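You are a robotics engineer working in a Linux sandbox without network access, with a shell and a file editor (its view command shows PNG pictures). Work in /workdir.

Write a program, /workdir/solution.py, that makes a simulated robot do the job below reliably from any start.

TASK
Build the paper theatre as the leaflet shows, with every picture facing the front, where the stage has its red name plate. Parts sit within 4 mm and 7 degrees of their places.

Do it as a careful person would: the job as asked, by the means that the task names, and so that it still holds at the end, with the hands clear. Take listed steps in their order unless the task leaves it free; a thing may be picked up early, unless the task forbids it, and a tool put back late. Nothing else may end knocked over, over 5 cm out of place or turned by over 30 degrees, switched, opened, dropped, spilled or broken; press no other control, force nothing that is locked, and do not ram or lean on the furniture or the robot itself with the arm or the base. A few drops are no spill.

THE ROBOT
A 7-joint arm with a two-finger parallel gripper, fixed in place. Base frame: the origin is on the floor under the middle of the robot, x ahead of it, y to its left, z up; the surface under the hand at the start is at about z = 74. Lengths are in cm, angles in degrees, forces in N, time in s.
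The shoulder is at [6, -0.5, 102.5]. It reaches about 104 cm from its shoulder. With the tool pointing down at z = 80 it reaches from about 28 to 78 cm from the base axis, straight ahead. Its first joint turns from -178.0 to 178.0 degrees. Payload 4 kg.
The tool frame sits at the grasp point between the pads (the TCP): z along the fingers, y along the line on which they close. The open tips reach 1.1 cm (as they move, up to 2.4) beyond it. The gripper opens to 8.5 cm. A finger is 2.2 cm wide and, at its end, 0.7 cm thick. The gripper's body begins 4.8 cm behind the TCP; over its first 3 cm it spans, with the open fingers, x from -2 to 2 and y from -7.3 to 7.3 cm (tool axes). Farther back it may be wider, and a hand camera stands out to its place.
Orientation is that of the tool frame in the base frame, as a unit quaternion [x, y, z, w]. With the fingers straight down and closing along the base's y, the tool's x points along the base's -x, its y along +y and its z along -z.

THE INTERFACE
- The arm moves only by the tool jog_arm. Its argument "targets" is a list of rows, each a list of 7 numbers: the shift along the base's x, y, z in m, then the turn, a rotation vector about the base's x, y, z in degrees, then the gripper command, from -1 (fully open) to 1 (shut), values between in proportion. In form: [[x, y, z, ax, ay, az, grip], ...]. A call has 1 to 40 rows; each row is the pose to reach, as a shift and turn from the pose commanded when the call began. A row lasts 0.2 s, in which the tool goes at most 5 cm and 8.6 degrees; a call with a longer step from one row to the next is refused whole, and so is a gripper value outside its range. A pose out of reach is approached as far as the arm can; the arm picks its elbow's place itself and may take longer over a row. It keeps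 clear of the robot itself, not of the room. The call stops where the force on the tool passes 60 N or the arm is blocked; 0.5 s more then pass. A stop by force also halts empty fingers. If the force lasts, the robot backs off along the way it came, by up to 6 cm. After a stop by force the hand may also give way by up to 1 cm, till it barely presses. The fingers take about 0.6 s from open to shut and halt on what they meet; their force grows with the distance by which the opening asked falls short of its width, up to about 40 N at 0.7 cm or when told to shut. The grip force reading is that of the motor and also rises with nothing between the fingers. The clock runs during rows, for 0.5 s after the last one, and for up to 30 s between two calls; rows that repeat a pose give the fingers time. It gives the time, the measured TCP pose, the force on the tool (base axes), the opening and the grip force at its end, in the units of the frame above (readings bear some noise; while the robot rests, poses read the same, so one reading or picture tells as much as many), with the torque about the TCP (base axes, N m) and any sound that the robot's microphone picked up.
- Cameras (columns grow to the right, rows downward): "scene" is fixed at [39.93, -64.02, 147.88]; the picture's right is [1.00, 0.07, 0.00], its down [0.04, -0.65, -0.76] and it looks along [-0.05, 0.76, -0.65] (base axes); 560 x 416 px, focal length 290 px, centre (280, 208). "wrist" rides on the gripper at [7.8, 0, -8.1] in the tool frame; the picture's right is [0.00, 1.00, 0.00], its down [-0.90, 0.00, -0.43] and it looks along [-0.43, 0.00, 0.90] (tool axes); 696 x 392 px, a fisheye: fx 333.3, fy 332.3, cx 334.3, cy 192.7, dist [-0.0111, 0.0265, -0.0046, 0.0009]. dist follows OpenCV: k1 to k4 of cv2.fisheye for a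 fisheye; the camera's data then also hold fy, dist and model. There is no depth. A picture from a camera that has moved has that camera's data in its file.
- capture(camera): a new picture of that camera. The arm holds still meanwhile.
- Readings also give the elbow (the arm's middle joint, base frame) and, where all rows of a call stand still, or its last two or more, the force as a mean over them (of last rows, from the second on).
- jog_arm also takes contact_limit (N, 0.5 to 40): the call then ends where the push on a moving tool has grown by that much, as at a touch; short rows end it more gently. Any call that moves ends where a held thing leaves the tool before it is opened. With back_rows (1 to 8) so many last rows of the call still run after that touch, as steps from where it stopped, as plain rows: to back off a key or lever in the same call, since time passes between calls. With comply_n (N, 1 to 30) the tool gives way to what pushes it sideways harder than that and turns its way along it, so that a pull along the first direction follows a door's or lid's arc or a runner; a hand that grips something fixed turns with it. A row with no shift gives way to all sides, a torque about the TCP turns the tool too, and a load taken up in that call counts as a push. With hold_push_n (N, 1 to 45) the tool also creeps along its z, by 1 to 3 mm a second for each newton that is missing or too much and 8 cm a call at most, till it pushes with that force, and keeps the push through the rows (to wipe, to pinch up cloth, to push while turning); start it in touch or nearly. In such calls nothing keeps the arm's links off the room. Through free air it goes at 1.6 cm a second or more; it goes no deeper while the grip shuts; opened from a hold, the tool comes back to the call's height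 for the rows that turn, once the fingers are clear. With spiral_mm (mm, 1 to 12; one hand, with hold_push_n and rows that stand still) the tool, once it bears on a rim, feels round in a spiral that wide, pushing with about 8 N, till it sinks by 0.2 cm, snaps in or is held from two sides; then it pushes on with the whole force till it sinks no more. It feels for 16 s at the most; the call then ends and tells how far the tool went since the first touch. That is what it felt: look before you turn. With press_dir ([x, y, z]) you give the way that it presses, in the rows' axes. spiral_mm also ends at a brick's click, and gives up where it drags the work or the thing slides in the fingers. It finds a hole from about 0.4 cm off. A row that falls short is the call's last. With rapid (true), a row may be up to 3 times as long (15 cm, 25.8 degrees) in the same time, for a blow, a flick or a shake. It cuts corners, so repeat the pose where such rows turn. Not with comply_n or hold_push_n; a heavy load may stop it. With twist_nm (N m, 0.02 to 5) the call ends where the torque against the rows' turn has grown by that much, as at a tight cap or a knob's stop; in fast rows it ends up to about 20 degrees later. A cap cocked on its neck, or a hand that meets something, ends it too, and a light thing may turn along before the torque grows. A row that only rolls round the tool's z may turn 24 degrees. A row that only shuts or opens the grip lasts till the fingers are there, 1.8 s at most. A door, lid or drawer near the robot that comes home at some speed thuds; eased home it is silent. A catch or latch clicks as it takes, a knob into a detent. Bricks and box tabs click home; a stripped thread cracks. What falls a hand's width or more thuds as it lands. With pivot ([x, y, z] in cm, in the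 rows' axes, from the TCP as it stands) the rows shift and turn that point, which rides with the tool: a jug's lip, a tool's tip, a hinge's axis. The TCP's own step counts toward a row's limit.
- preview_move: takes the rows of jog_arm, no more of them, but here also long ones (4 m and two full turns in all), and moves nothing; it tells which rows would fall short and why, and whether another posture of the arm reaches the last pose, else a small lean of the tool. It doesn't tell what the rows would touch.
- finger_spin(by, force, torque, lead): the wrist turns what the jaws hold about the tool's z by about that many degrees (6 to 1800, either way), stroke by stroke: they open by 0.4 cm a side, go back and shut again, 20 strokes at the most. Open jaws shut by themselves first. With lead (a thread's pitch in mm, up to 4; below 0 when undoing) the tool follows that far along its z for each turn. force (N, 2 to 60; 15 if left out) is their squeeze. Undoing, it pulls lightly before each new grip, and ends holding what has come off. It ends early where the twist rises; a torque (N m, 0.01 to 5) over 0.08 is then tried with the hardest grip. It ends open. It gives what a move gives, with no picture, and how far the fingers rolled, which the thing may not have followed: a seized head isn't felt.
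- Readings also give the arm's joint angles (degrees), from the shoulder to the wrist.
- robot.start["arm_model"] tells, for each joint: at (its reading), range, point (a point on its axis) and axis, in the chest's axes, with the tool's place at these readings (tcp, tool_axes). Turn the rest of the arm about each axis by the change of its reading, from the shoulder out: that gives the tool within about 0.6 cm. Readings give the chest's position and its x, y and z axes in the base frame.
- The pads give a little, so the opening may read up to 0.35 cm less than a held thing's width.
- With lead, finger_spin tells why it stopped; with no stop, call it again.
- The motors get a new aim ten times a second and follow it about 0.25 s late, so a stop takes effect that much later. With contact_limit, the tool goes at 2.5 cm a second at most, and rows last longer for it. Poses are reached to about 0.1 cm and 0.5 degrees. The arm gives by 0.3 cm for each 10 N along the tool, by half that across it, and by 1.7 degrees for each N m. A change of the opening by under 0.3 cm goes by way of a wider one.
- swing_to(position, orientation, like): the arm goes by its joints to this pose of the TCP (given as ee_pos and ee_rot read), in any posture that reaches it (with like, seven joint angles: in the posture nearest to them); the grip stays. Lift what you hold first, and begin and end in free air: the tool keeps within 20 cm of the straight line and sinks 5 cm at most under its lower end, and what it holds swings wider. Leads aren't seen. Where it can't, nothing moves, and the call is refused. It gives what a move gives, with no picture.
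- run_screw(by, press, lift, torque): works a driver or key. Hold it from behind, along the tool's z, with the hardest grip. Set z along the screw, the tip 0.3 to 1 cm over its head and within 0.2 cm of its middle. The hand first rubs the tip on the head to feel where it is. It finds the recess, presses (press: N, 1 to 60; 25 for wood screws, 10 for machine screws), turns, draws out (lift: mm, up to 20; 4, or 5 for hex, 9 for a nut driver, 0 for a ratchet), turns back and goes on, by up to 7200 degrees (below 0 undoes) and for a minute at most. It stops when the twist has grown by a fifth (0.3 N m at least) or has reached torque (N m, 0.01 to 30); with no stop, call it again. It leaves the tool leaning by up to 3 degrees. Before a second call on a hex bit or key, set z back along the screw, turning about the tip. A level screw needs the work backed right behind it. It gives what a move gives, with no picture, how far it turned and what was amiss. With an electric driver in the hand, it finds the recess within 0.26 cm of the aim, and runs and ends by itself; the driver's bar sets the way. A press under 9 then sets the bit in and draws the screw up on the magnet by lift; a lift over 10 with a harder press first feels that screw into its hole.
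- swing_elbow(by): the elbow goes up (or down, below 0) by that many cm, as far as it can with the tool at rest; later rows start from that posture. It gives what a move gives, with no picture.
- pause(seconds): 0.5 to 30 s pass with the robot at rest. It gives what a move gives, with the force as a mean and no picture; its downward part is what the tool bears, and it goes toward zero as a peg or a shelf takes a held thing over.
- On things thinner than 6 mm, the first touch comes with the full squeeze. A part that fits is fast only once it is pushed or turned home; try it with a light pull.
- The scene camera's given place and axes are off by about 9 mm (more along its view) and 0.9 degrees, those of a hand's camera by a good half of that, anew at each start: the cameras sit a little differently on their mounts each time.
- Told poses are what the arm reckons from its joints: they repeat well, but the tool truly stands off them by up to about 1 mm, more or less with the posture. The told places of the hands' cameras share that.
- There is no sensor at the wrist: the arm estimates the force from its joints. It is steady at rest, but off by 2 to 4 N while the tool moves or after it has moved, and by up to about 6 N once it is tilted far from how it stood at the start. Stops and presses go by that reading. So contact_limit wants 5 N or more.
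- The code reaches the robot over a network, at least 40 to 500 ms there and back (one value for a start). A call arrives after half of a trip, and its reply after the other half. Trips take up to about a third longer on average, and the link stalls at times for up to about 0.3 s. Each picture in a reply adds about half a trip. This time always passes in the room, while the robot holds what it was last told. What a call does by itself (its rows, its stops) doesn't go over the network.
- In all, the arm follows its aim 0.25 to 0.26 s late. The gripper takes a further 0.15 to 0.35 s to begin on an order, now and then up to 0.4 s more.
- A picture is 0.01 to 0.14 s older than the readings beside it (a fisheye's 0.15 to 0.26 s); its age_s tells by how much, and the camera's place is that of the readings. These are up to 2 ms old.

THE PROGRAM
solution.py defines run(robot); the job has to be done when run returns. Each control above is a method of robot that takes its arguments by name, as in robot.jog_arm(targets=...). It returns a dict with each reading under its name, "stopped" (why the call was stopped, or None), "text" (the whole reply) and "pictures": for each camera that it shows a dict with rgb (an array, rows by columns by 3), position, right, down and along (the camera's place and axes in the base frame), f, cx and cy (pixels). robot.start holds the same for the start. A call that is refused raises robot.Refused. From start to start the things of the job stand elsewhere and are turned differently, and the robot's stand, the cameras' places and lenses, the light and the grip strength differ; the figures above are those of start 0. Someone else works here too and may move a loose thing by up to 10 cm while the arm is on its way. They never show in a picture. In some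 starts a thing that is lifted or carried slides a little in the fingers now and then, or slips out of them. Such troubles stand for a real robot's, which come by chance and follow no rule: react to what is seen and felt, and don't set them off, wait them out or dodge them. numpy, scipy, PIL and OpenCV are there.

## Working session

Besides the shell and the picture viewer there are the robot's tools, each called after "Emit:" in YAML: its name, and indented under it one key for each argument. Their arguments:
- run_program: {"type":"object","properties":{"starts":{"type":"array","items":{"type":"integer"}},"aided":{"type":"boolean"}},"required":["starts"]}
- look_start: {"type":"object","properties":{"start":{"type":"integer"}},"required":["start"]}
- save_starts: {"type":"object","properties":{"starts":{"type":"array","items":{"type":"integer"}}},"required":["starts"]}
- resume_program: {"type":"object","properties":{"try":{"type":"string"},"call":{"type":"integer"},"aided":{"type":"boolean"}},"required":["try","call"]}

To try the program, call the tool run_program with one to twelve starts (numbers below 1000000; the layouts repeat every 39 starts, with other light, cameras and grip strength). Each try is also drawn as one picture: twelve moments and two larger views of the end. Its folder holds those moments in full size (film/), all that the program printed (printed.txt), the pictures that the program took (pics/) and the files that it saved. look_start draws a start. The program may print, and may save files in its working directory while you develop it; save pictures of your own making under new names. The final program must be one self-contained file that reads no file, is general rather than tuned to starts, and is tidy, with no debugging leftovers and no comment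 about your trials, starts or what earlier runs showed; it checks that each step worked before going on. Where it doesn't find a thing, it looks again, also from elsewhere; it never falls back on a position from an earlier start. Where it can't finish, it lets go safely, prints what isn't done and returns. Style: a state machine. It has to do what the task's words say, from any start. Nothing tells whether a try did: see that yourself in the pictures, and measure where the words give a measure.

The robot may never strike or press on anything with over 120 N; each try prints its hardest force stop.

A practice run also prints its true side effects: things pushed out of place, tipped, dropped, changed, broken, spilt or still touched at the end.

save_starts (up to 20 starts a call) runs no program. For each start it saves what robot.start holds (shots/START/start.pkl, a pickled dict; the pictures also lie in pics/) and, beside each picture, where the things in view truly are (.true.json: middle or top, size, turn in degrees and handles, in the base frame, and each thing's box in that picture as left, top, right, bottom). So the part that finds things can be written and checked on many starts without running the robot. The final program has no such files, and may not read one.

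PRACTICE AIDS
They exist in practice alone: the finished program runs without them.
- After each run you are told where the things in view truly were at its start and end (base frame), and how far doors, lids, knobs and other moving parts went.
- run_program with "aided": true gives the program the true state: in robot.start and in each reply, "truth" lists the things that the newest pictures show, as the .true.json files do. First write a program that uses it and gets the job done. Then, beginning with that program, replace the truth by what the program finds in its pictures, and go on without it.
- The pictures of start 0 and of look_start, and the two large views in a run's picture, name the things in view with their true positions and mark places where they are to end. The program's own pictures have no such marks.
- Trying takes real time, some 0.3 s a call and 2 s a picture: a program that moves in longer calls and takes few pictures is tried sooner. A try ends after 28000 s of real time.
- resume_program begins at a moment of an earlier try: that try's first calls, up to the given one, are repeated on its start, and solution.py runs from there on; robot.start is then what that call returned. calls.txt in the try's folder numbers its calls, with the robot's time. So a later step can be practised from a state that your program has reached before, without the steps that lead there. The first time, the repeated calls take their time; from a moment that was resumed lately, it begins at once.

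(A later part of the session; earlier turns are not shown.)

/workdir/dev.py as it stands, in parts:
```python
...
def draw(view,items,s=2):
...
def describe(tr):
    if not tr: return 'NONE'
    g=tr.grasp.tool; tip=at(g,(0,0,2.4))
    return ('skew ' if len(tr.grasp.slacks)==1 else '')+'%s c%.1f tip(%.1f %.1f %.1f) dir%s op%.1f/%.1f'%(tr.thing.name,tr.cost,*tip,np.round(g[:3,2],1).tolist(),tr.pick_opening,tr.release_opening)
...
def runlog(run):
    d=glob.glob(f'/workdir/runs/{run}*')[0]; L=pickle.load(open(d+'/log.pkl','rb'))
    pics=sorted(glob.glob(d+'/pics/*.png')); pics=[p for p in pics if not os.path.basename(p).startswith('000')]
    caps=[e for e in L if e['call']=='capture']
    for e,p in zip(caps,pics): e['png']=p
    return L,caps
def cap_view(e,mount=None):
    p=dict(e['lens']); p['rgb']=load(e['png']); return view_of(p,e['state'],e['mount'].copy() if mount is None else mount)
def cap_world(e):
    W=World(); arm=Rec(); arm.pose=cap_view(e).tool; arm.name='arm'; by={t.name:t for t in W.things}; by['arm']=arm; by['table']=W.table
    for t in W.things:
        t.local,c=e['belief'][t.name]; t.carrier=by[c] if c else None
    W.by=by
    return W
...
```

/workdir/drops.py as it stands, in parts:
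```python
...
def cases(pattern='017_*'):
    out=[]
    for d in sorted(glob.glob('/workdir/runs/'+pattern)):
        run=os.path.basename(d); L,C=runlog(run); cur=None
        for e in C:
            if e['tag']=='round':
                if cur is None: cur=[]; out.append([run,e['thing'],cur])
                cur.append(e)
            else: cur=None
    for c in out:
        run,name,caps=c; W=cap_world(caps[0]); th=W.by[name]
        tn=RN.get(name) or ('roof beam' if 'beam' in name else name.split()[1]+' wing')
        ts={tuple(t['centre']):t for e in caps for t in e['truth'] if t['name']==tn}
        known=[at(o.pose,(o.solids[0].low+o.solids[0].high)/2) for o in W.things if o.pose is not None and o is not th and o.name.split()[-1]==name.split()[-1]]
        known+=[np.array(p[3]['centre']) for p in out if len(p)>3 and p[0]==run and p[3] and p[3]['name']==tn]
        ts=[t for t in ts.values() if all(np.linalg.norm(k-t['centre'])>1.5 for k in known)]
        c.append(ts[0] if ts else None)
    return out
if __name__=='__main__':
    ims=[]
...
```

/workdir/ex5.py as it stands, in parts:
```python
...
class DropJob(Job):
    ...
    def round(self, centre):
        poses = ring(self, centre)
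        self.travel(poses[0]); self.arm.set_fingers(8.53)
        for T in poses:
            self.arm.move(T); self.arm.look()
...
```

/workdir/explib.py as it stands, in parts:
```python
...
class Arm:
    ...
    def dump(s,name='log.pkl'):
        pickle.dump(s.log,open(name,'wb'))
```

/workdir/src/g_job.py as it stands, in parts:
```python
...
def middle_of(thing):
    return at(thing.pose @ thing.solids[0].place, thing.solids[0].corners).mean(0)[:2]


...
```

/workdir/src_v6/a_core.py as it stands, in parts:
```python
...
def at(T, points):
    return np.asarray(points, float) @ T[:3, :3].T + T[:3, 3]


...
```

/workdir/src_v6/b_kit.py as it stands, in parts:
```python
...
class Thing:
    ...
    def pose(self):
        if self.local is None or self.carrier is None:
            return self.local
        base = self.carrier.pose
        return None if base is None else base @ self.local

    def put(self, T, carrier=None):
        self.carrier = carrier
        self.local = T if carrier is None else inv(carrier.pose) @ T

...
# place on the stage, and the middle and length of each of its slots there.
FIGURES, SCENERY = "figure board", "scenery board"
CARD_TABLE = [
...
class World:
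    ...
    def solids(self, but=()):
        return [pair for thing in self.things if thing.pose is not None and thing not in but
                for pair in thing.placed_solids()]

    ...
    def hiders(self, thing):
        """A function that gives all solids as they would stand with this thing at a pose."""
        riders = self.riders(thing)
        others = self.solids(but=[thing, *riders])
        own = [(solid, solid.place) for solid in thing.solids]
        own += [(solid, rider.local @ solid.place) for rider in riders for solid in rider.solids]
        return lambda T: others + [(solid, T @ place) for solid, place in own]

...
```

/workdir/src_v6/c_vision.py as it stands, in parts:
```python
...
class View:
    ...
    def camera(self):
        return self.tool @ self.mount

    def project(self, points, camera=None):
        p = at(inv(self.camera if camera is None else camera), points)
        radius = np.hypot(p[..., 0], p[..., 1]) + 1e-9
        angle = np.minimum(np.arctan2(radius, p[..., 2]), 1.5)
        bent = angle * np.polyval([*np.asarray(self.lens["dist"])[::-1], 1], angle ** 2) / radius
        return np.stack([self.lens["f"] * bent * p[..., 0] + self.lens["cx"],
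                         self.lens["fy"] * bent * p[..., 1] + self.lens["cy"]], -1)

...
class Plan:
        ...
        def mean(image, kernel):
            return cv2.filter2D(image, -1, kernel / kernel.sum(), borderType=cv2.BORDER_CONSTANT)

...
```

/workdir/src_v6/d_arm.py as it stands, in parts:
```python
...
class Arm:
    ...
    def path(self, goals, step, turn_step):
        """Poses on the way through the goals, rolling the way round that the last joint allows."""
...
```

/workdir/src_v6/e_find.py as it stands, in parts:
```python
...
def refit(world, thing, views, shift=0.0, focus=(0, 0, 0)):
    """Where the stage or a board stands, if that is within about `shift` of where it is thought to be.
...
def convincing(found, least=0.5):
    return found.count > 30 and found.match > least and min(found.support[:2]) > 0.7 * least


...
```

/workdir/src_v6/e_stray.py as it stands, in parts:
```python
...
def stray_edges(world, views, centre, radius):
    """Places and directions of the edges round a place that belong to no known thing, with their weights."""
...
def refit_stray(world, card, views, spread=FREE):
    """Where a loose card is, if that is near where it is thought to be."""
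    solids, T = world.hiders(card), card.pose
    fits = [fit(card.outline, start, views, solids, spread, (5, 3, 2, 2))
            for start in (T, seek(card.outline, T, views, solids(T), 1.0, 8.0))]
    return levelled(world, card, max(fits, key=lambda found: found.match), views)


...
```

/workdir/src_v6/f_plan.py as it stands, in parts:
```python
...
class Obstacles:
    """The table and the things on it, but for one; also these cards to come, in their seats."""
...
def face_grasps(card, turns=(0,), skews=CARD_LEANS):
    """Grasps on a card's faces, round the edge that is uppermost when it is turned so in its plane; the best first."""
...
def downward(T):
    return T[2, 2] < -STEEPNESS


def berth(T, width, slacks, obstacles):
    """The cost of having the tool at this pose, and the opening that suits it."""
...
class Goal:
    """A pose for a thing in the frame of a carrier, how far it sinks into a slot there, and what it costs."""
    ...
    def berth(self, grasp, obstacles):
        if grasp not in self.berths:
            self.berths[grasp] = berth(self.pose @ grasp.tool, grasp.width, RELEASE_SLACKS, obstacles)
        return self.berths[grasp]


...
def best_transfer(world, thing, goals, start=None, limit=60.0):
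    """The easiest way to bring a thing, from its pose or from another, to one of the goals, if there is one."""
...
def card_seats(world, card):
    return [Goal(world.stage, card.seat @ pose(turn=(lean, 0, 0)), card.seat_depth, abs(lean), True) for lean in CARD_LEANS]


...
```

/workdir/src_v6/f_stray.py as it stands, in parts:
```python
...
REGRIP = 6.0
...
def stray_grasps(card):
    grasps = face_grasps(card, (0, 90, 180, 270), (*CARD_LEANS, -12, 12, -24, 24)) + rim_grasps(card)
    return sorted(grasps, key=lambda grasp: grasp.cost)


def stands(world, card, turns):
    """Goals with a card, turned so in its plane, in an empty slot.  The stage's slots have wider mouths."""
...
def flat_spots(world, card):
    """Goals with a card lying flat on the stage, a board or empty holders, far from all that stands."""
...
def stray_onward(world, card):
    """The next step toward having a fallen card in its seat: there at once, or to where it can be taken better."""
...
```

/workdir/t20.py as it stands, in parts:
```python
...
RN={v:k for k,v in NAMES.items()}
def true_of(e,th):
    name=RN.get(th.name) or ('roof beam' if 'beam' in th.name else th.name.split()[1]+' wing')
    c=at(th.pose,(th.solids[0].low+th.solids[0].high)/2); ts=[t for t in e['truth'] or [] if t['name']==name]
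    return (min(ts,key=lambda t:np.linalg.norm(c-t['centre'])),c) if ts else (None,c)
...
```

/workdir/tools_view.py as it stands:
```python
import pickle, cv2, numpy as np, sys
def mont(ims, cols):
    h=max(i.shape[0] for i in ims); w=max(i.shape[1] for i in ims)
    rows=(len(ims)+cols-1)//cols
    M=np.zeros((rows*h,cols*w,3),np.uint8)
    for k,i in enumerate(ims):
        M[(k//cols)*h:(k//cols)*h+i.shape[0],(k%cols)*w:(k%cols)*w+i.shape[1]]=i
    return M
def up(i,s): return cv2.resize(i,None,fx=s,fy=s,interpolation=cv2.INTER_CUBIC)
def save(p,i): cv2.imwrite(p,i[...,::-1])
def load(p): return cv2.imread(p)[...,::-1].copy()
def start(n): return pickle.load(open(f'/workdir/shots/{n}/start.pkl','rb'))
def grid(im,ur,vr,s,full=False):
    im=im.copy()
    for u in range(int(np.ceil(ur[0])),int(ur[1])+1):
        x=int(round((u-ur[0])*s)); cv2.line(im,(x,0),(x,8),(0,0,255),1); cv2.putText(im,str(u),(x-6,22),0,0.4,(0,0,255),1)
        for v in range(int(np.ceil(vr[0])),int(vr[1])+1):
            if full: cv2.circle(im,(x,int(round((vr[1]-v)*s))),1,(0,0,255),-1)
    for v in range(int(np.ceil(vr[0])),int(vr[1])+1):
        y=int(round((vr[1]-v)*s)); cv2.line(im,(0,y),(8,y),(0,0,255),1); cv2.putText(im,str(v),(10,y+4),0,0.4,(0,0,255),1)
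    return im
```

View /workdir/v/a.png

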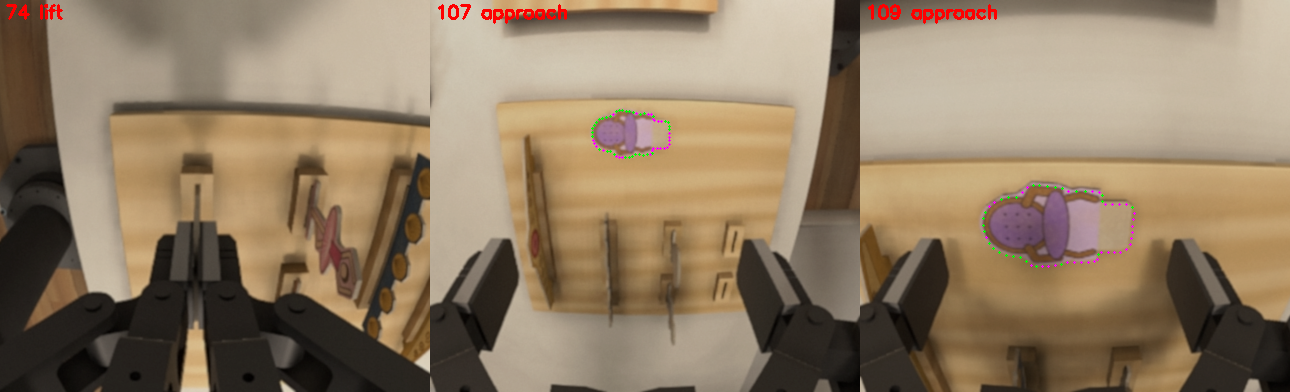

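```bash
cd /workdir && export OMP_NUM_THREADS=1 OPENBLAS_NUM_THREADS=1; sed -n 49,53p dev.py; sed -n 67,82p dev.py; cat > t45.py <<'E'
from t20 import *
import time
L,C=runlog(sys.argv[1]); 
for n in sys.argv[3:]:
    e=[e for e in C if e['n']>=int(n)][0]; W=cap_world(e); c=W.by[sys.argv[2]]
    t,cc=true_of(e,c); print(e['n'],e['tag'],e['thing'],'belief',cc.round(2),'normal',c.pose[:3,1].round(2),'up',c.pose[:3,2].round(2),'true',t and t['centre'])
    for k in W.cards: k.grasps=face_grasps(k)
    t0=time.time(); tr=stray_onward(W,c); print(tr and describe(tr),'%.0fs'%(time.time()-t0))
    G=[g for g in c.grasps if g.on_rim]
    print(Counter((round(g.width,1),round(g.cost)) for g in G).most_common(40))
E
timeout 500 python t45.py 034_start172 armchair 107 170
```

```text
def describe(tr):
    if not tr: return 'NONE'
    g=tr.grasp.tool; tip=at(g,(0,0,2.4))
    return ('skew ' if len(tr.grasp.slacks)==1 else '')+'%s c%.1f tip(%.1f %.1f %.1f) dir%s op%.1f/%.1f'%(tr.thing.name,tr.cost,*tip,np.round(g[:3,2],1).tolist(),tr.pick_opening,tr.release_opening)
def plan_image(W,title='',S=5.0,extra=()):
def runlog(run):
    d=glob.glob(f'/workdir/runs/{run}*')[0]; L=pickle.load(open(d+'/log.pkl','rb'))
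    pics=sorted(glob.glob(d+'/pics/*.png')); pics=[p for p in pics if not os.path.basename(p).startswith('000')]
    caps=[e for e in L if e['call']=='capture']
    for e,p in zip(caps,pics): e['png']=p
    return L,caps
def cap_view(e,mount=None):
    p=dict(e['lens']); p['rgb']=load(e['png']); return view_of(p,e['state'],e['mount'].copy() if mount is None else mount)
def cap_world(e):
    W=World(); arm=Rec(); arm.pose=cap_view(e).tool; arm.name='arm'; by={t.name:t for t in W.things}; by['arm']=arm; by['table']=W.table
    for t in W.things:
        t.local,c=e['belief'][t.name]; t.carrier=by[c] if c else None
    W.by=by
    return W
def label(im,t):
    im=im.copy(); cv2.putText(im,t,(5,18),0,.6,(255,0,0),2); return im
107 approach armchair belief [55.86 25.16 74.9 ] normal [ 0. -0. -1.] up [1. 0. 0.] true [56.0, 25.0, 74.9]
armchair c22.2 tip(0.0 1.2 3.2) dir[-0.0, 1.0, -0.0] op8.5/7.7 16s
[((np.float64(4.2), 2), 232), ((np.float64(6.5), 2), 232), ((np.float64(6.5), 3), 128), ((np.float64(4.2), 3), 104), ((np.float64(2.5), 2), 80), ((np.float64(6.4), 3), 80), ((np.float64(4.1), 3), 72), ((np.float64(3.1), 3), 64), ((np.float64(3.7), 3), 64), ((np.float64(6.4), 4), 64), ((np.float64(2.5), 3), 56), ((np.float64(3.6), 3), 56), ((np.float64(4.0), 4), 48), ((np.float64(3.7), 2), 40), ((np.float64(3.7), 4), 40), ((np.float64(4.2), 10), 20), ((np.float64(6.5), 10), 20), ((np.float64(4.1), 4), 16), ((np.float64(3.6), 4), 16), ((np.float64(3.9), 4), 16), ((np.float64(3.8), 5), 16), ((np.float64(4.1), 5), 16), ((np.float64(2.5), 5), 16), ((np.float64(4.1), 6), 16), ((np.float64(6.4), 6), 16), ((np.float64(4.2), 4), 8), ((np.float64(3.1), 4), 8), ((np.float64(2.5), 4), 8), ((np.float64(6.5), 5), 8), ((np.float64(3.7), 5), 8), ((np.float64(4.2), 5), 8), ((np.float64(3.1), 5), 8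), ((np.float64(3.7), 6), 8), ((np.float64(3.6), 6), 8), ((np.float64(3.8), 7), 8), ((np.float64(4.1), 7), 8), ((np.float64(2.5), 10), 8), ((np.float64(6.5), 11), 8), ((np.float64(6.4), 11), 8), ((np.float64(3.7), 10), 4)]Traceback (most recent call last):
  File "/workdir/t45.py", line 6, in <module>
    t,cc=true_of(e,c); print(e['n'],e['tag'],e['thing'],'belief',cc.round(2),'normal',c.pose[:3,1].round(2),'up',c.pose[:3,2].round(2),'true',t and t['centre'])
         ~~~~~~~^^^^^
  File "/workdir/t20.py", line 6, in true_of
    c=at(th.pose,(th.solids[0].low+th.solids[0].high)/2); ts=[t for t in e['truth'] or [] if t['name']==name]
  File "/workdir/src/a_core.py", line 35, in at
    return np.asarray(points, float) @ T[:3, :3].T + T[:3, 3]
                                       ~^^^^^^^^
TypeError: 'NoneType' object is not subscriptable
```

```bash
cd /workdir && export OMP_NUM_THREADS=1 OPENBLAS_NUM_THREADS=1; cat > t46.py <<'E'
# compact course of a run: one line for each stretch of calls with the same state group
from t20 import *
L,C=runlog(sys.argv[1]); name=sys.argv[2]; last=None; lo,hi=(int(sys.argv[3]),int(sys.argv[4])) if len(sys.argv)>3 else (0,9999)
for e in C:
    if not lo<=e['n']<=hi: continue
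    W=cap_world(e); c=W.by[name]; p=None if c.pose is None else (at(c.pose,(c.solids[0].low+c.solids[0].high)/2).round(1).tolist(),c.pose[:3,1].round(1).tolist(),getattr(c.carrier,'name',None))
    key=(e['tag'] in('search','survey') and e['tag'],e['thing'],str(p) if getattr(c.carrier,'name','')!='arm' else 'held')
    if key!=last: print(e['n'],e['tag'],e['thing'],e['lost'],p,'at',e['state']['ee_pos'],'cpu %.0f'%e['cpu'])
    last=key
E
timeout 500 python t46.py 034_start172 armchair 70 860 | cut -c1-200; sed -n '1,150p' src/e_stray.py
```

```text
70 approach armchair [] ([46.0, 41.6, 77.9], [1.0, 0.0, 0.0], 'figure board') at [46.13, 42.25, 84.61] cpu 40
74 lift armchair [] ([46.1, 41.6, 80.0], [1.0, 0.0, -0.0], 'arm') at [46.06, 42.21, 82.35] cpu 40
79 search armchair ['armchair'] None at [52.02, 15.09, 97.91] cpu 40
107 approach armchair [] ([55.9, 25.2, 74.9], [0.0, -0.0, -1.0], 'table') at [55.85, 25.13, 92.93] cpu 107
120 search armchair ['armchair'] None at [53.31, 20.83, 97.86] cpu 107
150 search armchair ['armchair'] ([55.8, 25.0, 74.9], [0.0, -0.0, -1.0], 'table') at [53.05, 20.62, 97.96] cpu 150
165 search armchair ['armchair'] None at [59.99, 21.87, 97.87] cpu 170
195 search armchair ['armchair'] ([55.9, 25.1, 74.9], [0.0, -0.0, -1.0], 'table') at [50.62, 25.36, 97.88] cpu 210
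210 search armchair ['armchair'] None at [52.42, 35.08, 97.88] cpu 230
225 search armchair ['armchair'] ([56.0, 25.2, 74.9], [0.0, -0.0, -1.0], 'table') at [50.84, 25.43, 97.91] cpu 247
240 search armchair ['armchair'] None at [38.67, 23.49, 97.9] cpu 264
255 search armchair ['armchair'] ([55.9, 25.2, 74.9], [0.0, -0.0, -1.0], 'table') at [50.62, 25.52, 97.92] cpu 275
270 search armchair ['armchair'] None at [46.39, -3.13, 97.87] cpu 292
300 search armchair ['armchair'] ([61.2, -9.6, 73.3], [0.0, -0.9, 0.5], 'table') at [56.38, -11.43, 97.97] cpu 337
315 search armchair ['armchair'] None at [23.97, 35.85, 97.87] cpu 362
372 approach first beam [] ([67.3, -22.0, 77.2], [1.0, -0.0, -0.1], 'table') at [70.1, 5.47, 92.91] cpu 461
390 approach second beam [] ([67.3, -22.0, 77.2], [1.0, -0.0, -0.1], 'table') at [43.51, -1.01, 92.87] cpu 498
408 approach flower urn [] ([67.3, -22.0, 77.2], [1.0, -0.0, -0.1], 'table') at [51.95, 35.17, 92.9] cpu 530
430 approach footlights [] ([67.3, -22.0, 77.2], [1.0, -0.0, -0.1], 'table') at [57.96, 38.38, 92.95] cpu 551
452 approach dancer [] ([67.3, -22.0, 77.2], [1.0, -0.0, -0.1], 'table') at [52.04, 41.53, 92.92] cpu 569
474 approach backdrop [] ([67.3, -22.0, 77.2], [1.0, -0.0, -0.1], 'table') at [66.2, -20.98, 92.9] cpu 587
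506 approach left tree [] ([67.3, -22.0, 77.2], [1.0, -0.0, -0.1], 'table') at [52.63, -15.35, 92.93] cpu 642
528 approach right tree [] ([67.3, -22.0, 77.2], [1.0, -0.0, -0.1], 'table') at [52.76, -26.73, 92.89] cpu 705
550 approach left column [] ([67.3, -22.0, 77.2], [1.0, -0.0, -0.1], 'table') at [45.86, -15.29, 92.9] cpu 798
572 approach right column [] ([67.3, -22.0, 77.2], [1.0, -0.0, -0.1], 'table') at [46.02, -26.78, 92.89] cpu 855
594 approach arch [] ([67.3, -22.0, 77.2], [1.0, -0.0, -0.1], 'table') at [59.43, -20.93, 92.91] cpu 940
617 search  ['armchair'] ([67.3, -22.0, 77.2], [1.0, -0.0, -0.1], 'table') at [63.94, -18.08, 97.92] cpu 1011
631 search  ['armchair'] None at [60.02, -23.0, 97.9] cpu 1032
661 search  ['armchair'] ([65.0, -20.7, 76.7], [1.0, 0.0, 0.3], 'table') at [59.91, -21.7, 97.87] cpu 1080
676 search  ['armchair'] None at [64.44, 2.03, 97.96] cpu 1106
691 search  ['armchair'] ([66.4, -2.8, 75.5], [1.0, -0.0, -0.2], 'table') at [61.82, -5.2, 97.85] cpu 1191
706 search  ['armchair'] None at [64.47, 2.05, 97.91] cpu 1214
736 search  ['armchair'] ([62.9, 5.9, 75.3], [0.8, -0.0, 0.6], 'table') at [58.05, 7.96, 97.93] cpu 1257
751 search  ['armchair'] None at [59.99, -22.98, 97.86] cpu 1278
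781 search  ['armchair'] ([67.7, -22.7, 75.5], [-0.5, -0.0, -0.9], 'table') at [62.49, -23.55, 97.93] cpu 1326
796 search  ['armchair'] None at [60.04, 21.91, 97.89] cpu 1346
811 search  ['armchair'] ([56.0, 24.8, 75.2], [-0.1, -0.2, -1.0], 'table') at [53.19, 20.41, 97.89] cpu 1364
826 search  ['armchair'] None at [43.15, 15.75, 97.88] cpu 1388
841 search  ['armchair'] ([56.0, 25.1, 74.7], [0.0, -0.1, -1.0], 'table') at [53.13, 20.73, 97.86] cpu 1406


# ------------------------------------------------------------------ finding a part that has fallen, in any pose


class EdgeMap:
    """How near each pixel of a view is to an edge, and the plane in which that edge is seen."""

    def __init__(self, view):
        smooth = cv2.GaussianBlur(np.sqrt(view.rgb) * 14, (0, 0), 0.9)
        across, down = (cv2.Sobel(smooth, -1, *order) for order in ((1, 0), (0, 1)))
        edges = cv2.Canny(np.int16(8 * across), np.int16(8 * down), 8 * 9, 8 * 16, L2gradient=True)
        xx, xy, yy = (cv2.GaussianBlur(part.sum(2), (0, 0), 1.2) for part in (across ** 2, across * down, down ** 2))
        slope = np.arctan2(2 * xy, xx - yy) / 2
        uv = np.stack(np.meshgrid(*map(np.arange, edges.shape[::-1])), -1).astype(float)
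        self.view, self.rays = view, view.rays(uv)
        self.planes = unit(np.cross(self.rays, view.rays(uv + np.stack([-np.sin(slope), np.cos(slope)], -1))))
        self.pixels = np.argwhere(edges)
        self.nearness = np.exp(-0.5 * (cv2.distanceTransform(255 - edges, cv2.DIST_L2, 3) / 0.9) ** 2)
        self.nearness[[0, -1]] = self.nearness[:, [0, -1]] = 0

    def sample(self, points):
        uv = np.clip(self.view.project(points), 0, np.array(self.nearness.shape[::-1]) - 1)
        column, row = np.moveaxis(np.round(uv).astype(int), -1, 0)
        return bilinear(self.nearness, uv), self.planes[row, column]


def triangulate(own, others, centre, radius):
    """For the edge pixels of one view, the places where the other views agree, and the edges' directions there."""
    eye, (rows, columns) = own.view.camera[:3, 3], own.pixels[::2].T
    rays, planes = own.rays[rows, columns], own.planes[rows, columns]
    heights = np.arange(TABLE_Z - 0.3, TABLE_Z + 18, 0.1)
    points = eye + rays[:, None] * ((heights - eye[2]) / np.minimum(rays[:, 2:], -0.05))[..., None]
    near = (np.linalg.norm(points[..., :2] - centre, axis=-1) < radius).any(1)
    points, rays, planes = points[near], rays[near], planes[near]
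    axes = np.stack([rays, np.cross(planes, rays)], 1)
    weights, normals = [], []
    for other in others:
        nearness, normal = other.sample(points)
        normal = normal @ axes.transpose(0, 2, 1)
        weights.append(nearness)
        normals.append(normal[..., 0] + 1j * normal[..., 1])
    weights, normals = np.array(weights), np.array(normals)
    across = np.exp(0.5j * np.angle((weights * normals ** 2).sum(0)))
    votes = (weights * np.exp(-0.5 * ((normals / across).imag / 0.15) ** 2)).sum(0)
    row, best = np.arange(len(points)), gaussian_filter1d(votes, 1.0, axis=1).argmax(1)
    along = 1j * across[row, best]
    directions = along.real[:, None] * axes[:, 0] + along.imag[:, None] * axes[:, 1]
    agreed = votes[row, best] > 1.0 + 0.2 * len(others)
    return points[row, best][agreed], directions[agreed]


def stray_edges(world, views, centre, radius):
    """Places and directions of the edges round a place that belong to no known thing, with their weights."""
    maps = [EdgeMap(view) for view in views]
    found = [triangulate(own, [other for other in maps if other is not own], centre, radius) for own in maps]
    points, directions = map(np.concatenate, zip(*found))
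    witnesses = sum(np.isfinite(cKDTree(own).query(points, distance_upper_bound=0.25)[0]) for own, _ in found)
    keep = (witnesses >= 3) & (np.linalg.norm(points[:, :2] - centre, axis=1) < radius)
    for solid, T in world.solids(but=world.slabs):
        keep[keep] = solid.distance(at(inv(T), points[keep])) > 0.3
    known = np.concatenate([shifted(slab.pose, slab.edges) for slab in world.slabs]
                           + [shifted(carrier.pose, slot.groove) for slot, carrier, _ in world.slots()])
    places = np.concatenate([known[:, 0] + step * known[:, 1] for step in (-0.2, 0, 0.2)])
    gaps, index = cKDTree(places).query(points)
    keep &= (gaps > 0.35) | (np.abs((directions * known[index % len(known), 1]).sum(1)) < 0.8)
    points, directions = points[keep], directions[keep]
    return points, directions, 1 / cKDTree(points).query_ball_point(points, 0.4, return_length=True)


def stray_planes(points, directions, weights, size, count):
    """Frames, with z upward, of the planes that hold most of these edges within a part's size; and which they hold."""
    rng, tree = np.random.default_rng(0), cKDTree(points)
    seeds = rng.choice(len(points), 1500, p=weights / weights.sum())
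    partners = [rng.choice(near) for near in tree.query_ball_point(points[seeds], size)]
    normals = unit(np.cross(directions[seeds], points[partners] - points[seeds]))
    normals[::8] = (0, 0, 1)
    holds = lambda origin, normal: ((np.abs((points - origin) @ normal) < 0.22) & (np.abs(directions @ normal) < 0.4)
                                    & (np.linalg.norm(points - origin, axis=1) < size) & normal.any())
    members, left = np.array([holds(*plane) for plane in zip(points[seeds], normals)]), weights.copy()
    for _ in range(count):
        best = (members @ left).argmax()
        held = members[best]
        left[held] *= 0.3
        if held.sum() > 8:
            origin = np.average(points[held], 0, weights[held])
            axes = np.linalg.svd((points[held] - origin) * np.sqrt(weights[held, None]), full_matrices=False)[2]
            normal = axes[2] * np.copysign(1, axes[2, 2])
            frame = pose(origin)
            frame[:3, :3] = np.array([axes[0], np.cross(normal, axes[0]), normal]).T
            yield frame, holds(origin, normal)


def lay_outline(thing, face, frame, points, directions, weights):
    """The pose with this face of a thing in a plane, at which its outline covers most of the edges there."""
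    outline = shifted(inv(face), thing.outline)
    outline = outline[(np.abs(outline[:, 0, 2]) < 0.01) & (np.abs(outline[:, 1, 2]) < 0.5)]
    model, tangents = (outline[:, :2, :2] @ (1, 1j)).T
    places, headings = at(inv(frame), points)[:, :2] @ (1, 1j), directions @ frame[:3, :2] @ (1, 1j)
    size, cell = np.abs(model - model.mean()).max(), 0.2
    reach = np.abs(places).max() + np.abs(model).max() + 1
    cells, best = int(2 * reach / cell), (0, None)
    for angle in np.linspace(0, 360, int(14 * size) + 20, endpoint=False):
        turn = np.exp(1j * np.radians(angle))
        i, j = np.nonzero(np.abs((headings[:, None] / (turn * tangents)).imag) < 0.35)
        origins = (places[i] - turn * model[j] + reach * (1 + 1j)) / cell
        votes = np.bincount(origins.imag.astype(int) * cells + origins.real.astype(int), weights[i], cells ** 2)
        _, most, _, spot = cv2.minMaxLoc(cv2.GaussianBlur(votes.reshape(cells, cells).astype(np.float32), (5, 5), 1.0))
        if most > best[0]:
            best = most, frame @ flat(*((np.array(spot) + 0.5) * cell - reach), 0, angle) @ inv(face)
    return best[1]


def turned_to_show(world, card, found, views):
    """Turns a card with two like halves so that its picture, and not its plain back, is where the views show it."""
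    spots, solids, sign = at(found.pose, card.spots), world.hiders(card), 0
    for view in views:
        side = unit(view.camera[:3, 3] - spots.mean(0)) @ -found.pose[:3, 1]
        seen = view.shows(spots, solids(found.pose))
        if seen.sum() > 10:
            colours = np.log(view.colours(spots[seen]) / view.white + 0.05)
            hues = colours - colours.mean(1, keepdims=True)
            variety = np.linalg.norm(hues - np.median(hues, 0), axis=1).mean()
            sign += side ** 3 * seen.sum() * (min(variety, 0.08) - 0.045)
    if card.symmetric and sign < 0:
        found.pose = found.pose @ pose(turn=(0, 0, 180))
    return found


FREE = (1.0, 1.0, 1.0, 8.0, 8.0, 8.0)


def find_stray(world, thing, views, centre, radius=22.0):
    """Searches views from all round a place for a part in any pose."""
    points, directions, weights = stray_edges(world, views, centre, radius)
    solid, solids, best, merit = thing.solids[0], world.hiders(thing), Fit(None), 0
    if len(points) < 20:
        return best
    for frame, held in stray_planes(points, directions, weights, np.linalg.norm(solid.high - solid.low), 12):
        for face in thing.faces if held.any() else ():
            T = lay_outline(thing, face, frame, points[held], directions[held], weights[held])
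            found = fit(thing.outline, T, views, solids, FREE, (4, 3, 2, 2))
            explained = weights @ (np.abs(solid.distance(at(inv(found.pose @ solid.place), points))) < 0.2)
            if found.count > 40 and found.match * np.sqrt(explained) > merit:
                best, merit = found, found.match * np.sqrt(explained)
    if not merit:
        return best
    if thing in world.beams:
        return turned_right(world, thing, best, views)
    return turned_to_show(world, thing, levelled(world, thing, best, views), views)
```

```bash
cd /workdir && export OMP_NUM_THREADS=1 OPENBLAS_NUM_THREADS=1; sed -n 7,15p dev.py; cat > t47.py <<'E'
from t20 import *
L,C=runlog('034_start172'); ims=[]
e=[e for e in C if e['n']==109][0]; W=cap_world(e); c=W.by['armchair']; T0=c.pose
for ns in ([109],[94,96,98,100,102,104],[120,122,124,126,128,130],[135,137,139,141,143,145]):
    V=[cap_view(e) for e in C if e['n'] in ns]; c.put(T0,W.table)
    f=refit_stray(W,c,V); print(ns[0],f.match,f.count,at(f.pose,(0,0,3.2)).round(2))
    for v in V[:3]:
        im=draw(v,[(c.outline,f.pose,W.hiders(c)(f.pose))],3); u,w=(v.project(at(f.pose,(0,0,3.2)))*3).astype(int); r=260 if len(ns)==1 else 130
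        ims.append(cv2.resize(im[max(w-r,0):w+r,max(u-r,0):u+r],(390,390)))
save('v/a.png',mont(ims[:8],4))
E
timeout 500 python t47.py
```

```text
def draw(view,items,s=2):
    im=up(np.clip(view.rgb,0,255).astype(np.uint8),s)
    for edges,T,solids in items:
        tr=Trace(view,edges,T,solids,2)
        if not len(tr.uv): continue
        o,c=tr.peaks()
        for uv,oo,cc in zip(tr.uv,o,c):
            cv2.circle(im,tuple(int(round(x)) for x in (uv+.5)*s-.5),1,(0,255,0) if abs(oo)<1 and cc>.4 else (255,0,255),-1)
    return im
109 0.7608410497506459 60 [55.92 25.24 74.68]
94 0.5490948429745105 360 [55.86 25.16 74.9 ]
120 0.4872075281209416 360 [55.93 25.12 74.9 ]
135 0.5191825928408548 354 [55.83 24.98 74.9 ]
```

View /workdir/v/a.png

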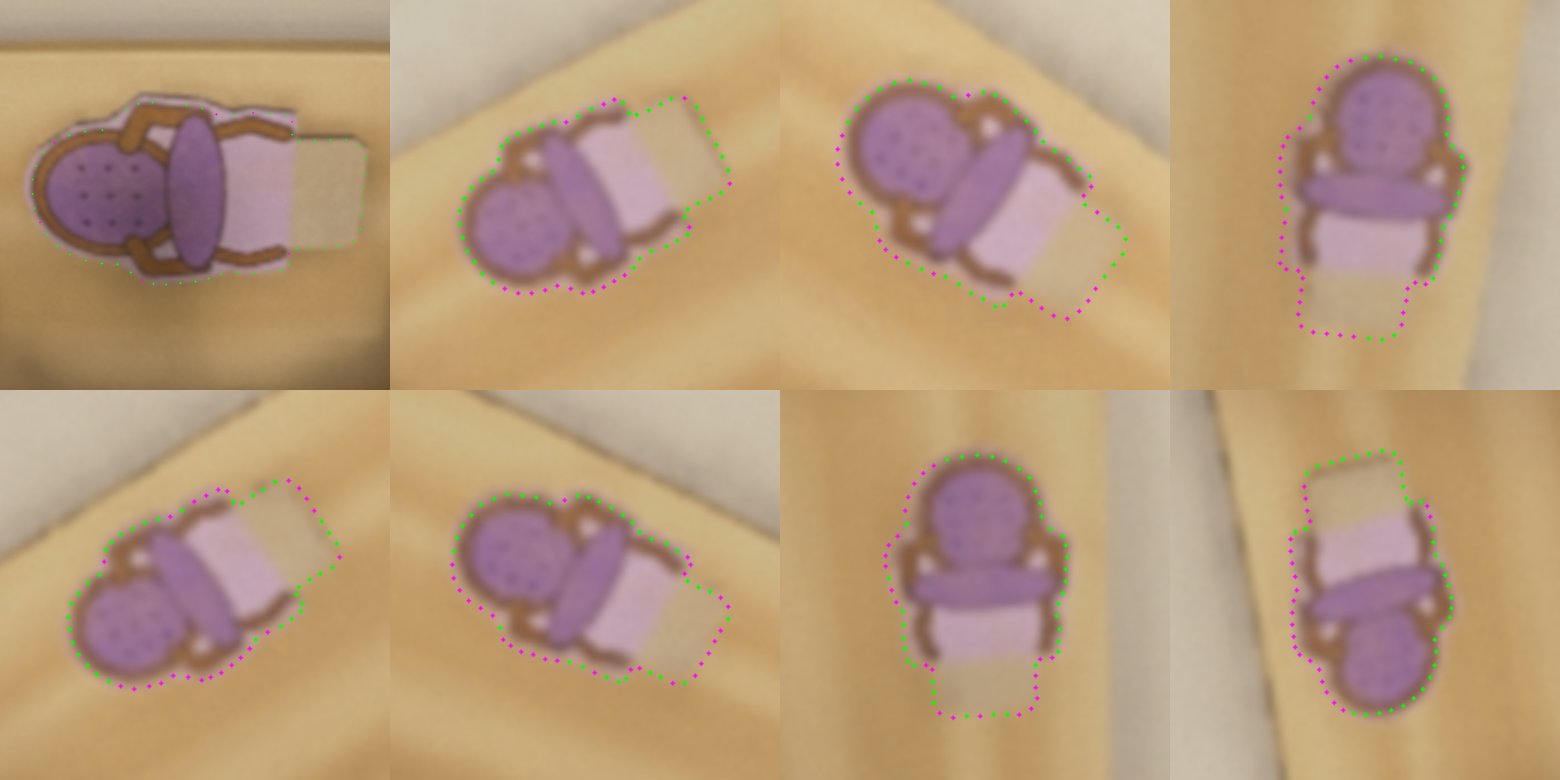

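```bash
cd /workdir && export OMP_NUM_THREADS=1 OPENBLAS_NUM_THREADS=1
cat > rings.py <<'E'
# all rings of search pictures in the logs, with the triangulated edges cached
from t20 import *
from drops import cases
def all_rings(pats):
    for pat in pats:
        for d in sorted(glob.glob('/workdir/runs/'+pat)):
            run=os.path.basename(d)
            if not os.path.exists(d+'/log.pkl'): continue
            L,C=runlog(run); S=[e for e in C if e['tag']=='search' and e.get('lost')]
            while len(S)>=6:
                R,S=S[:6],S[6:]
                if R[0]['lost'][0] in ('stage','figure board','scenery board') or R[-1]['truth'] is None: continue
                yield run,R[0]['lost'][0],R
def ring_scene(R,name):
    W=cap_world(R[-1]); V=[cap_view(e) for e in R]; place=np.mean([v.camera[:2,3] for v in V],0)
    for slab in W.slabs:
        if np.linalg.norm(middle_of(slab)-place)<30:
            f=refit(W,slab,V,1.0)
            if convincing(f): slab.put(f.pose)
    th=W.by[name]; th.put(None); return W,V,th,place
def truths(R,name):
    nm=RN.get(name) or ('roof beam' if 'beam' in name else name.split()[1]+' wing')
    return [t for e in R for t in e['truth'] if t['name']==nm]
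if __name__=='__main__':
    out={}
    for run,name,R in list(all_rings(sys.argv[2:]))[int(sys.argv[1])::2]:
        W,V,th,place=ring_scene(R,name); out[run,R[0]['n']]=stray_edges(W,V,place,22.0)
    pickle.dump(out,open('v/edges%s.pkl'%sys.argv[1],'wb')); print(len(out))
E
cat drops.py; (timeout 570 python rings.py 0 '028_*' '029_*' '034_*' > v/r0.txt 2>&1 &) ; cat > t48.py <<'E'
from t20 import *
L,C=runlog('034_start172'); e=[e for e in C if e['n']==107][0]; W=cap_world(e); c=W.by['armchair']; c.grasps=stray_grasps(c)
O=Obstacles(W,c); res=Counter()
for g in c.grasps:
    if g.on_rim and downward(c.pose@g.entry):
        T=c.pose@g.entry; b=berth(T,g.width,g.slacks,O)[0]; k=(round(g.width),np.round(T[:3,2],1).tolist().__repr__())
        res[k]=min(res.get(k,99),round(float(b+g.cost),1))
print(sorted((v,k) for k,v in res.items() if v<99))
goals=card_seats(W,c)
for stops in (stands(W,c,(0,)), stands(W,c,(90,-90)), flat_spots(W,c)):
    on=[best_transfer(W,c,goals,s.pose,40.0) for s in stops]
    print([(s.pose[:2,3].round().tolist(),round(np.degrees(np.arctan2(*s.pose[1::-1,2]))),r and round(float(r.cost),1)) for s,r in zip(stops,on) if r])
    goals+=[Goal(s.carrier,s.local,s.depth,s.cost+REGRIP+r.cost) for s,r in zip(stops,on) if r]
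E
timeout 500 python t48.py
```

```text
# deliberate drop cases: list of (run, name, captures, truth)
from t20 import *
def cases(pattern='017_*'):
    out=[]
    for d in sorted(glob.glob('/workdir/runs/'+pattern)):
        run=os.path.basename(d); L,C=runlog(run); cur=None
        for e in C:
            if e['tag']=='round':
                if cur is None: cur=[]; out.append([run,e['thing'],cur])
                cur.append(e)
            else: cur=None
    for c in out:
        run,name,caps=c; W=cap_world(caps[0]); th=W.by[name]
        tn=RN.get(name) or ('roof beam' if 'beam' in name else name.split()[1]+' wing')
        ts={tuple(t['centre']):t for e in caps for t in e['truth'] if t['name']==tn}
        known=[at(o.pose,(o.solids[0].low+o.solids[0].high)/2) for o in W.things if o.pose is not None and o is not th and o.name.split()[-1]==name.split()[-1]]
        known+=[np.array(p[3]['centre']) for p in out if len(p)>3 and p[0]==run and p[3] and p[3]['name']==tn]
        ts=[t for t in ts.values() if all(np.linalg.norm(k-t['centre'])>1.5 for k in known)]
        c.append(ts[0] if ts else None)
    return out
if __name__=='__main__':
    ims=[]
    for i,(run,name,caps,t) in enumerate(cases(sys.argv[1])):
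        print(i,run[4:],name,t and (t['centre'],t['tilt']),len(caps))
        if not t or t['centre'][2]<70: continue
        V=[cap_view(e) for e in caps]; v=min(V,key=lambda v:np.linalg.norm(v.project(np.array(t['centre']))-(334,140)))
        u=v.project(np.array(t['centre'])); im=cv2.getRectSubPix(np.clip(v.rgb,0,255).astype(np.uint8),(170,150),tuple(map(float,u)))
        ims.append(label(up(im,1.6),'%d %s'%(i,name)))
    save('v/a.png',mont(ims,6))
[(2.8, (6, '[-0.0, 0.6, -0.8]')), (3.8, (6, '[0.0, -0.0, -1.0]')), (4.8, (6, '[-0.0, 0.5, -0.9]')), (4.8, (6, '[0.0, -0.5, -0.9]')), (6.0, (4, '[-0.5, -0.0, -0.9]')), (6.7, (6, '[-0.0, 0.8, -0.6]')), (7.3, (2, '[-0.5, -0.0, -0.9]')), (7.6, (4, '[0.5, 0.0, -0.9]')), (7.7, (3, '[-0.5, -0.0, -0.9]')), (8.4, (3, '[0.5, 0.0, -0.9]')), (9.2, (2, '[0.5, 0.0, -0.9]')), (10.3, (4, '[0.0, -0.0, -1.0]')), (11.9, (2, '[0.0, -0.0, -1.0]')), (13.4, (3, '[0.0, -0.0, -1.0]'))]
[([46.0, 35.0], 0, 0.2), ([46.0, 35.0], 0, 0.2), ([60.0, 7.0], 0, 0.4), ([60.0, 7.0], 0, 0.5), ([46.0, 42.0], 0, 0.2), ([46.0, 42.0], 0, 0.2), ([60.0, 2.0], 0, 0.5), ([60.0, 2.0], 0, 0.3), ([51.0, 5.0], 0, 0.2), ([51.0, 5.0], 0, 0.2), ([57.0, 5.0], 0, 0.2), ([57.0, 5.0], 0, 0.2), ([65.0, 5.0], 0, 0.6), ([65.0, 5.0], 0, 0.6), ([62.0, 12.0], 0, 0.2), ([62.0, 12.0], 0, 0.2), ([62.0, -3.0], 0, 0.2), ([62.0, -3.0], 0, 0.2), ([60.0, 12.0], 0, 0.2), ([60.0, 12.0], 0, 0.2), ([60.0, -3.0], 0, 0.2), ([60.0, -3.0], 0, 0.2)]
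[([51.0, 8.0], -90, 5.0), ([51.0, 1.0], 90, 5.0), ([51.0, 1.0], 90, 11.4), ([51.0, 8.0], -90, 11.4), ([65.0, 8.0], -90, 8.0), ([65.0, 2.0], 90, 5.7), ([65.0, 2.0], 90, 12.0), ([65.0, 8.0], -90, 14.0)]
[([43.0, 22.0], 90, 14.1), ([55.0, 11.0], 90, 10.8), ([46.0, 22.0], 120, 13.9), ([56.0, 11.0], 120, 13.8), ([53.0, 20.0], 120, 13.9), ([48.0, 22.0], 150, 14.2), ([55.0, 21.0], 150, 14.0), ([57.0, 12.0], 150, 14.7), ([58.0, 17.0], -120, 14.7), ([44.0, 28.0], -90, 14.4), ([55.0, 17.0], -90, 13.9), ([51.0, 26.0], -90, 12.7), ([42.0, 28.0], -60, 13.9), ([49.0, 26.0], -60, 13.8), ([52.0, 17.0], -60, 15.0), ([41.0, 27.0], -30, 14.0), ([48.0, 25.0], -30, 13.9), ([51.0, 16.0], -30, 14.8), ([42.0, 24.0], 0, 14.1), ([52.0, 14.0], 0, 17.3), ([49.0, 24.0], 0, 17.4), ([41.0, 22.0], 30, 15.2), ([48.0, 21.0], 30, 17.4), ([53.0, 12.0], 30, 22.1), ([41.0, 22.0], 60, 16.3), ([53.0, 11.0], 60, 14.1), ([48.0, 20.0], 60, 15.7)]
```

```bash
cd /workdir && export OMP_NUM_THREADS=1 OPENBLAS_NUM_THREADS=1; cat v/r0.txt; timeout 570 python rings.py 1 '028_*' '029_*' '034_*'; cat v/r0.txt; sed -n 1,25p t26.py
```

```text
37
38
from drops import *
CS=cases(sys.argv[1]); pick=[int(a) for a in sys.argv[2:]] or range(len(CS)); ims=[]; prev={}
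try: prev=pickle.load(open('strays.pkl','rb'))
except Exception: pass
def scene(i):
    run,name,caps,t=CS[i]; W=cap_world(caps[0]); V=[cap_view(e) for e in caps]
    for j in range(i):
        if CS[j][0]==run and (run,CS[j][1]) in prev: W.by[CS[j][1]].put(prev[run,CS[j][1]])
    for s in (W.stage,*W.boards.values()):
        near=nearest(V,s.pose[:3,3],3)
        f=refit(W,s,near,0.8) if near else Fit(None)
        if convincing(f): s.put(f.pose)
    return W,V,W.by[name],np.mean([v.camera[:2,3] for v in V],0)
if __name__=='__main__':
  for i in pick:
    run,name,caps,t=CS[i]
    if not t or t['centre'][2]<70: continue
    W,V,th,centre=scene(i); t0=time.process_time(); f=find_stray(W,th,V,centre)
    if f.pose is None: print(i,name,'none'); continue
    c=at(f.pose,(th.solids[0].low+th.solids[0].high)/2); err=np.linalg.norm(c-t['centre']); tilt=np.degrees(np.arccos(f.pose[2,2]))
    print(i,name,'m%.2f n%d err %.2f tilt %.0f/%d front_z %.1f off %.0f cpu %.0f'%(f.match,f.count,err,tilt,t['tilt'],-f.pose[2,1],np.linalg.norm(centre-t['centre'][:2]),time.process_time()-t0),flush=True)
    if err<0.5: prev[run,name]=f.pose
  pickle.dump(prev,open('strays.pkl','wb'))
```

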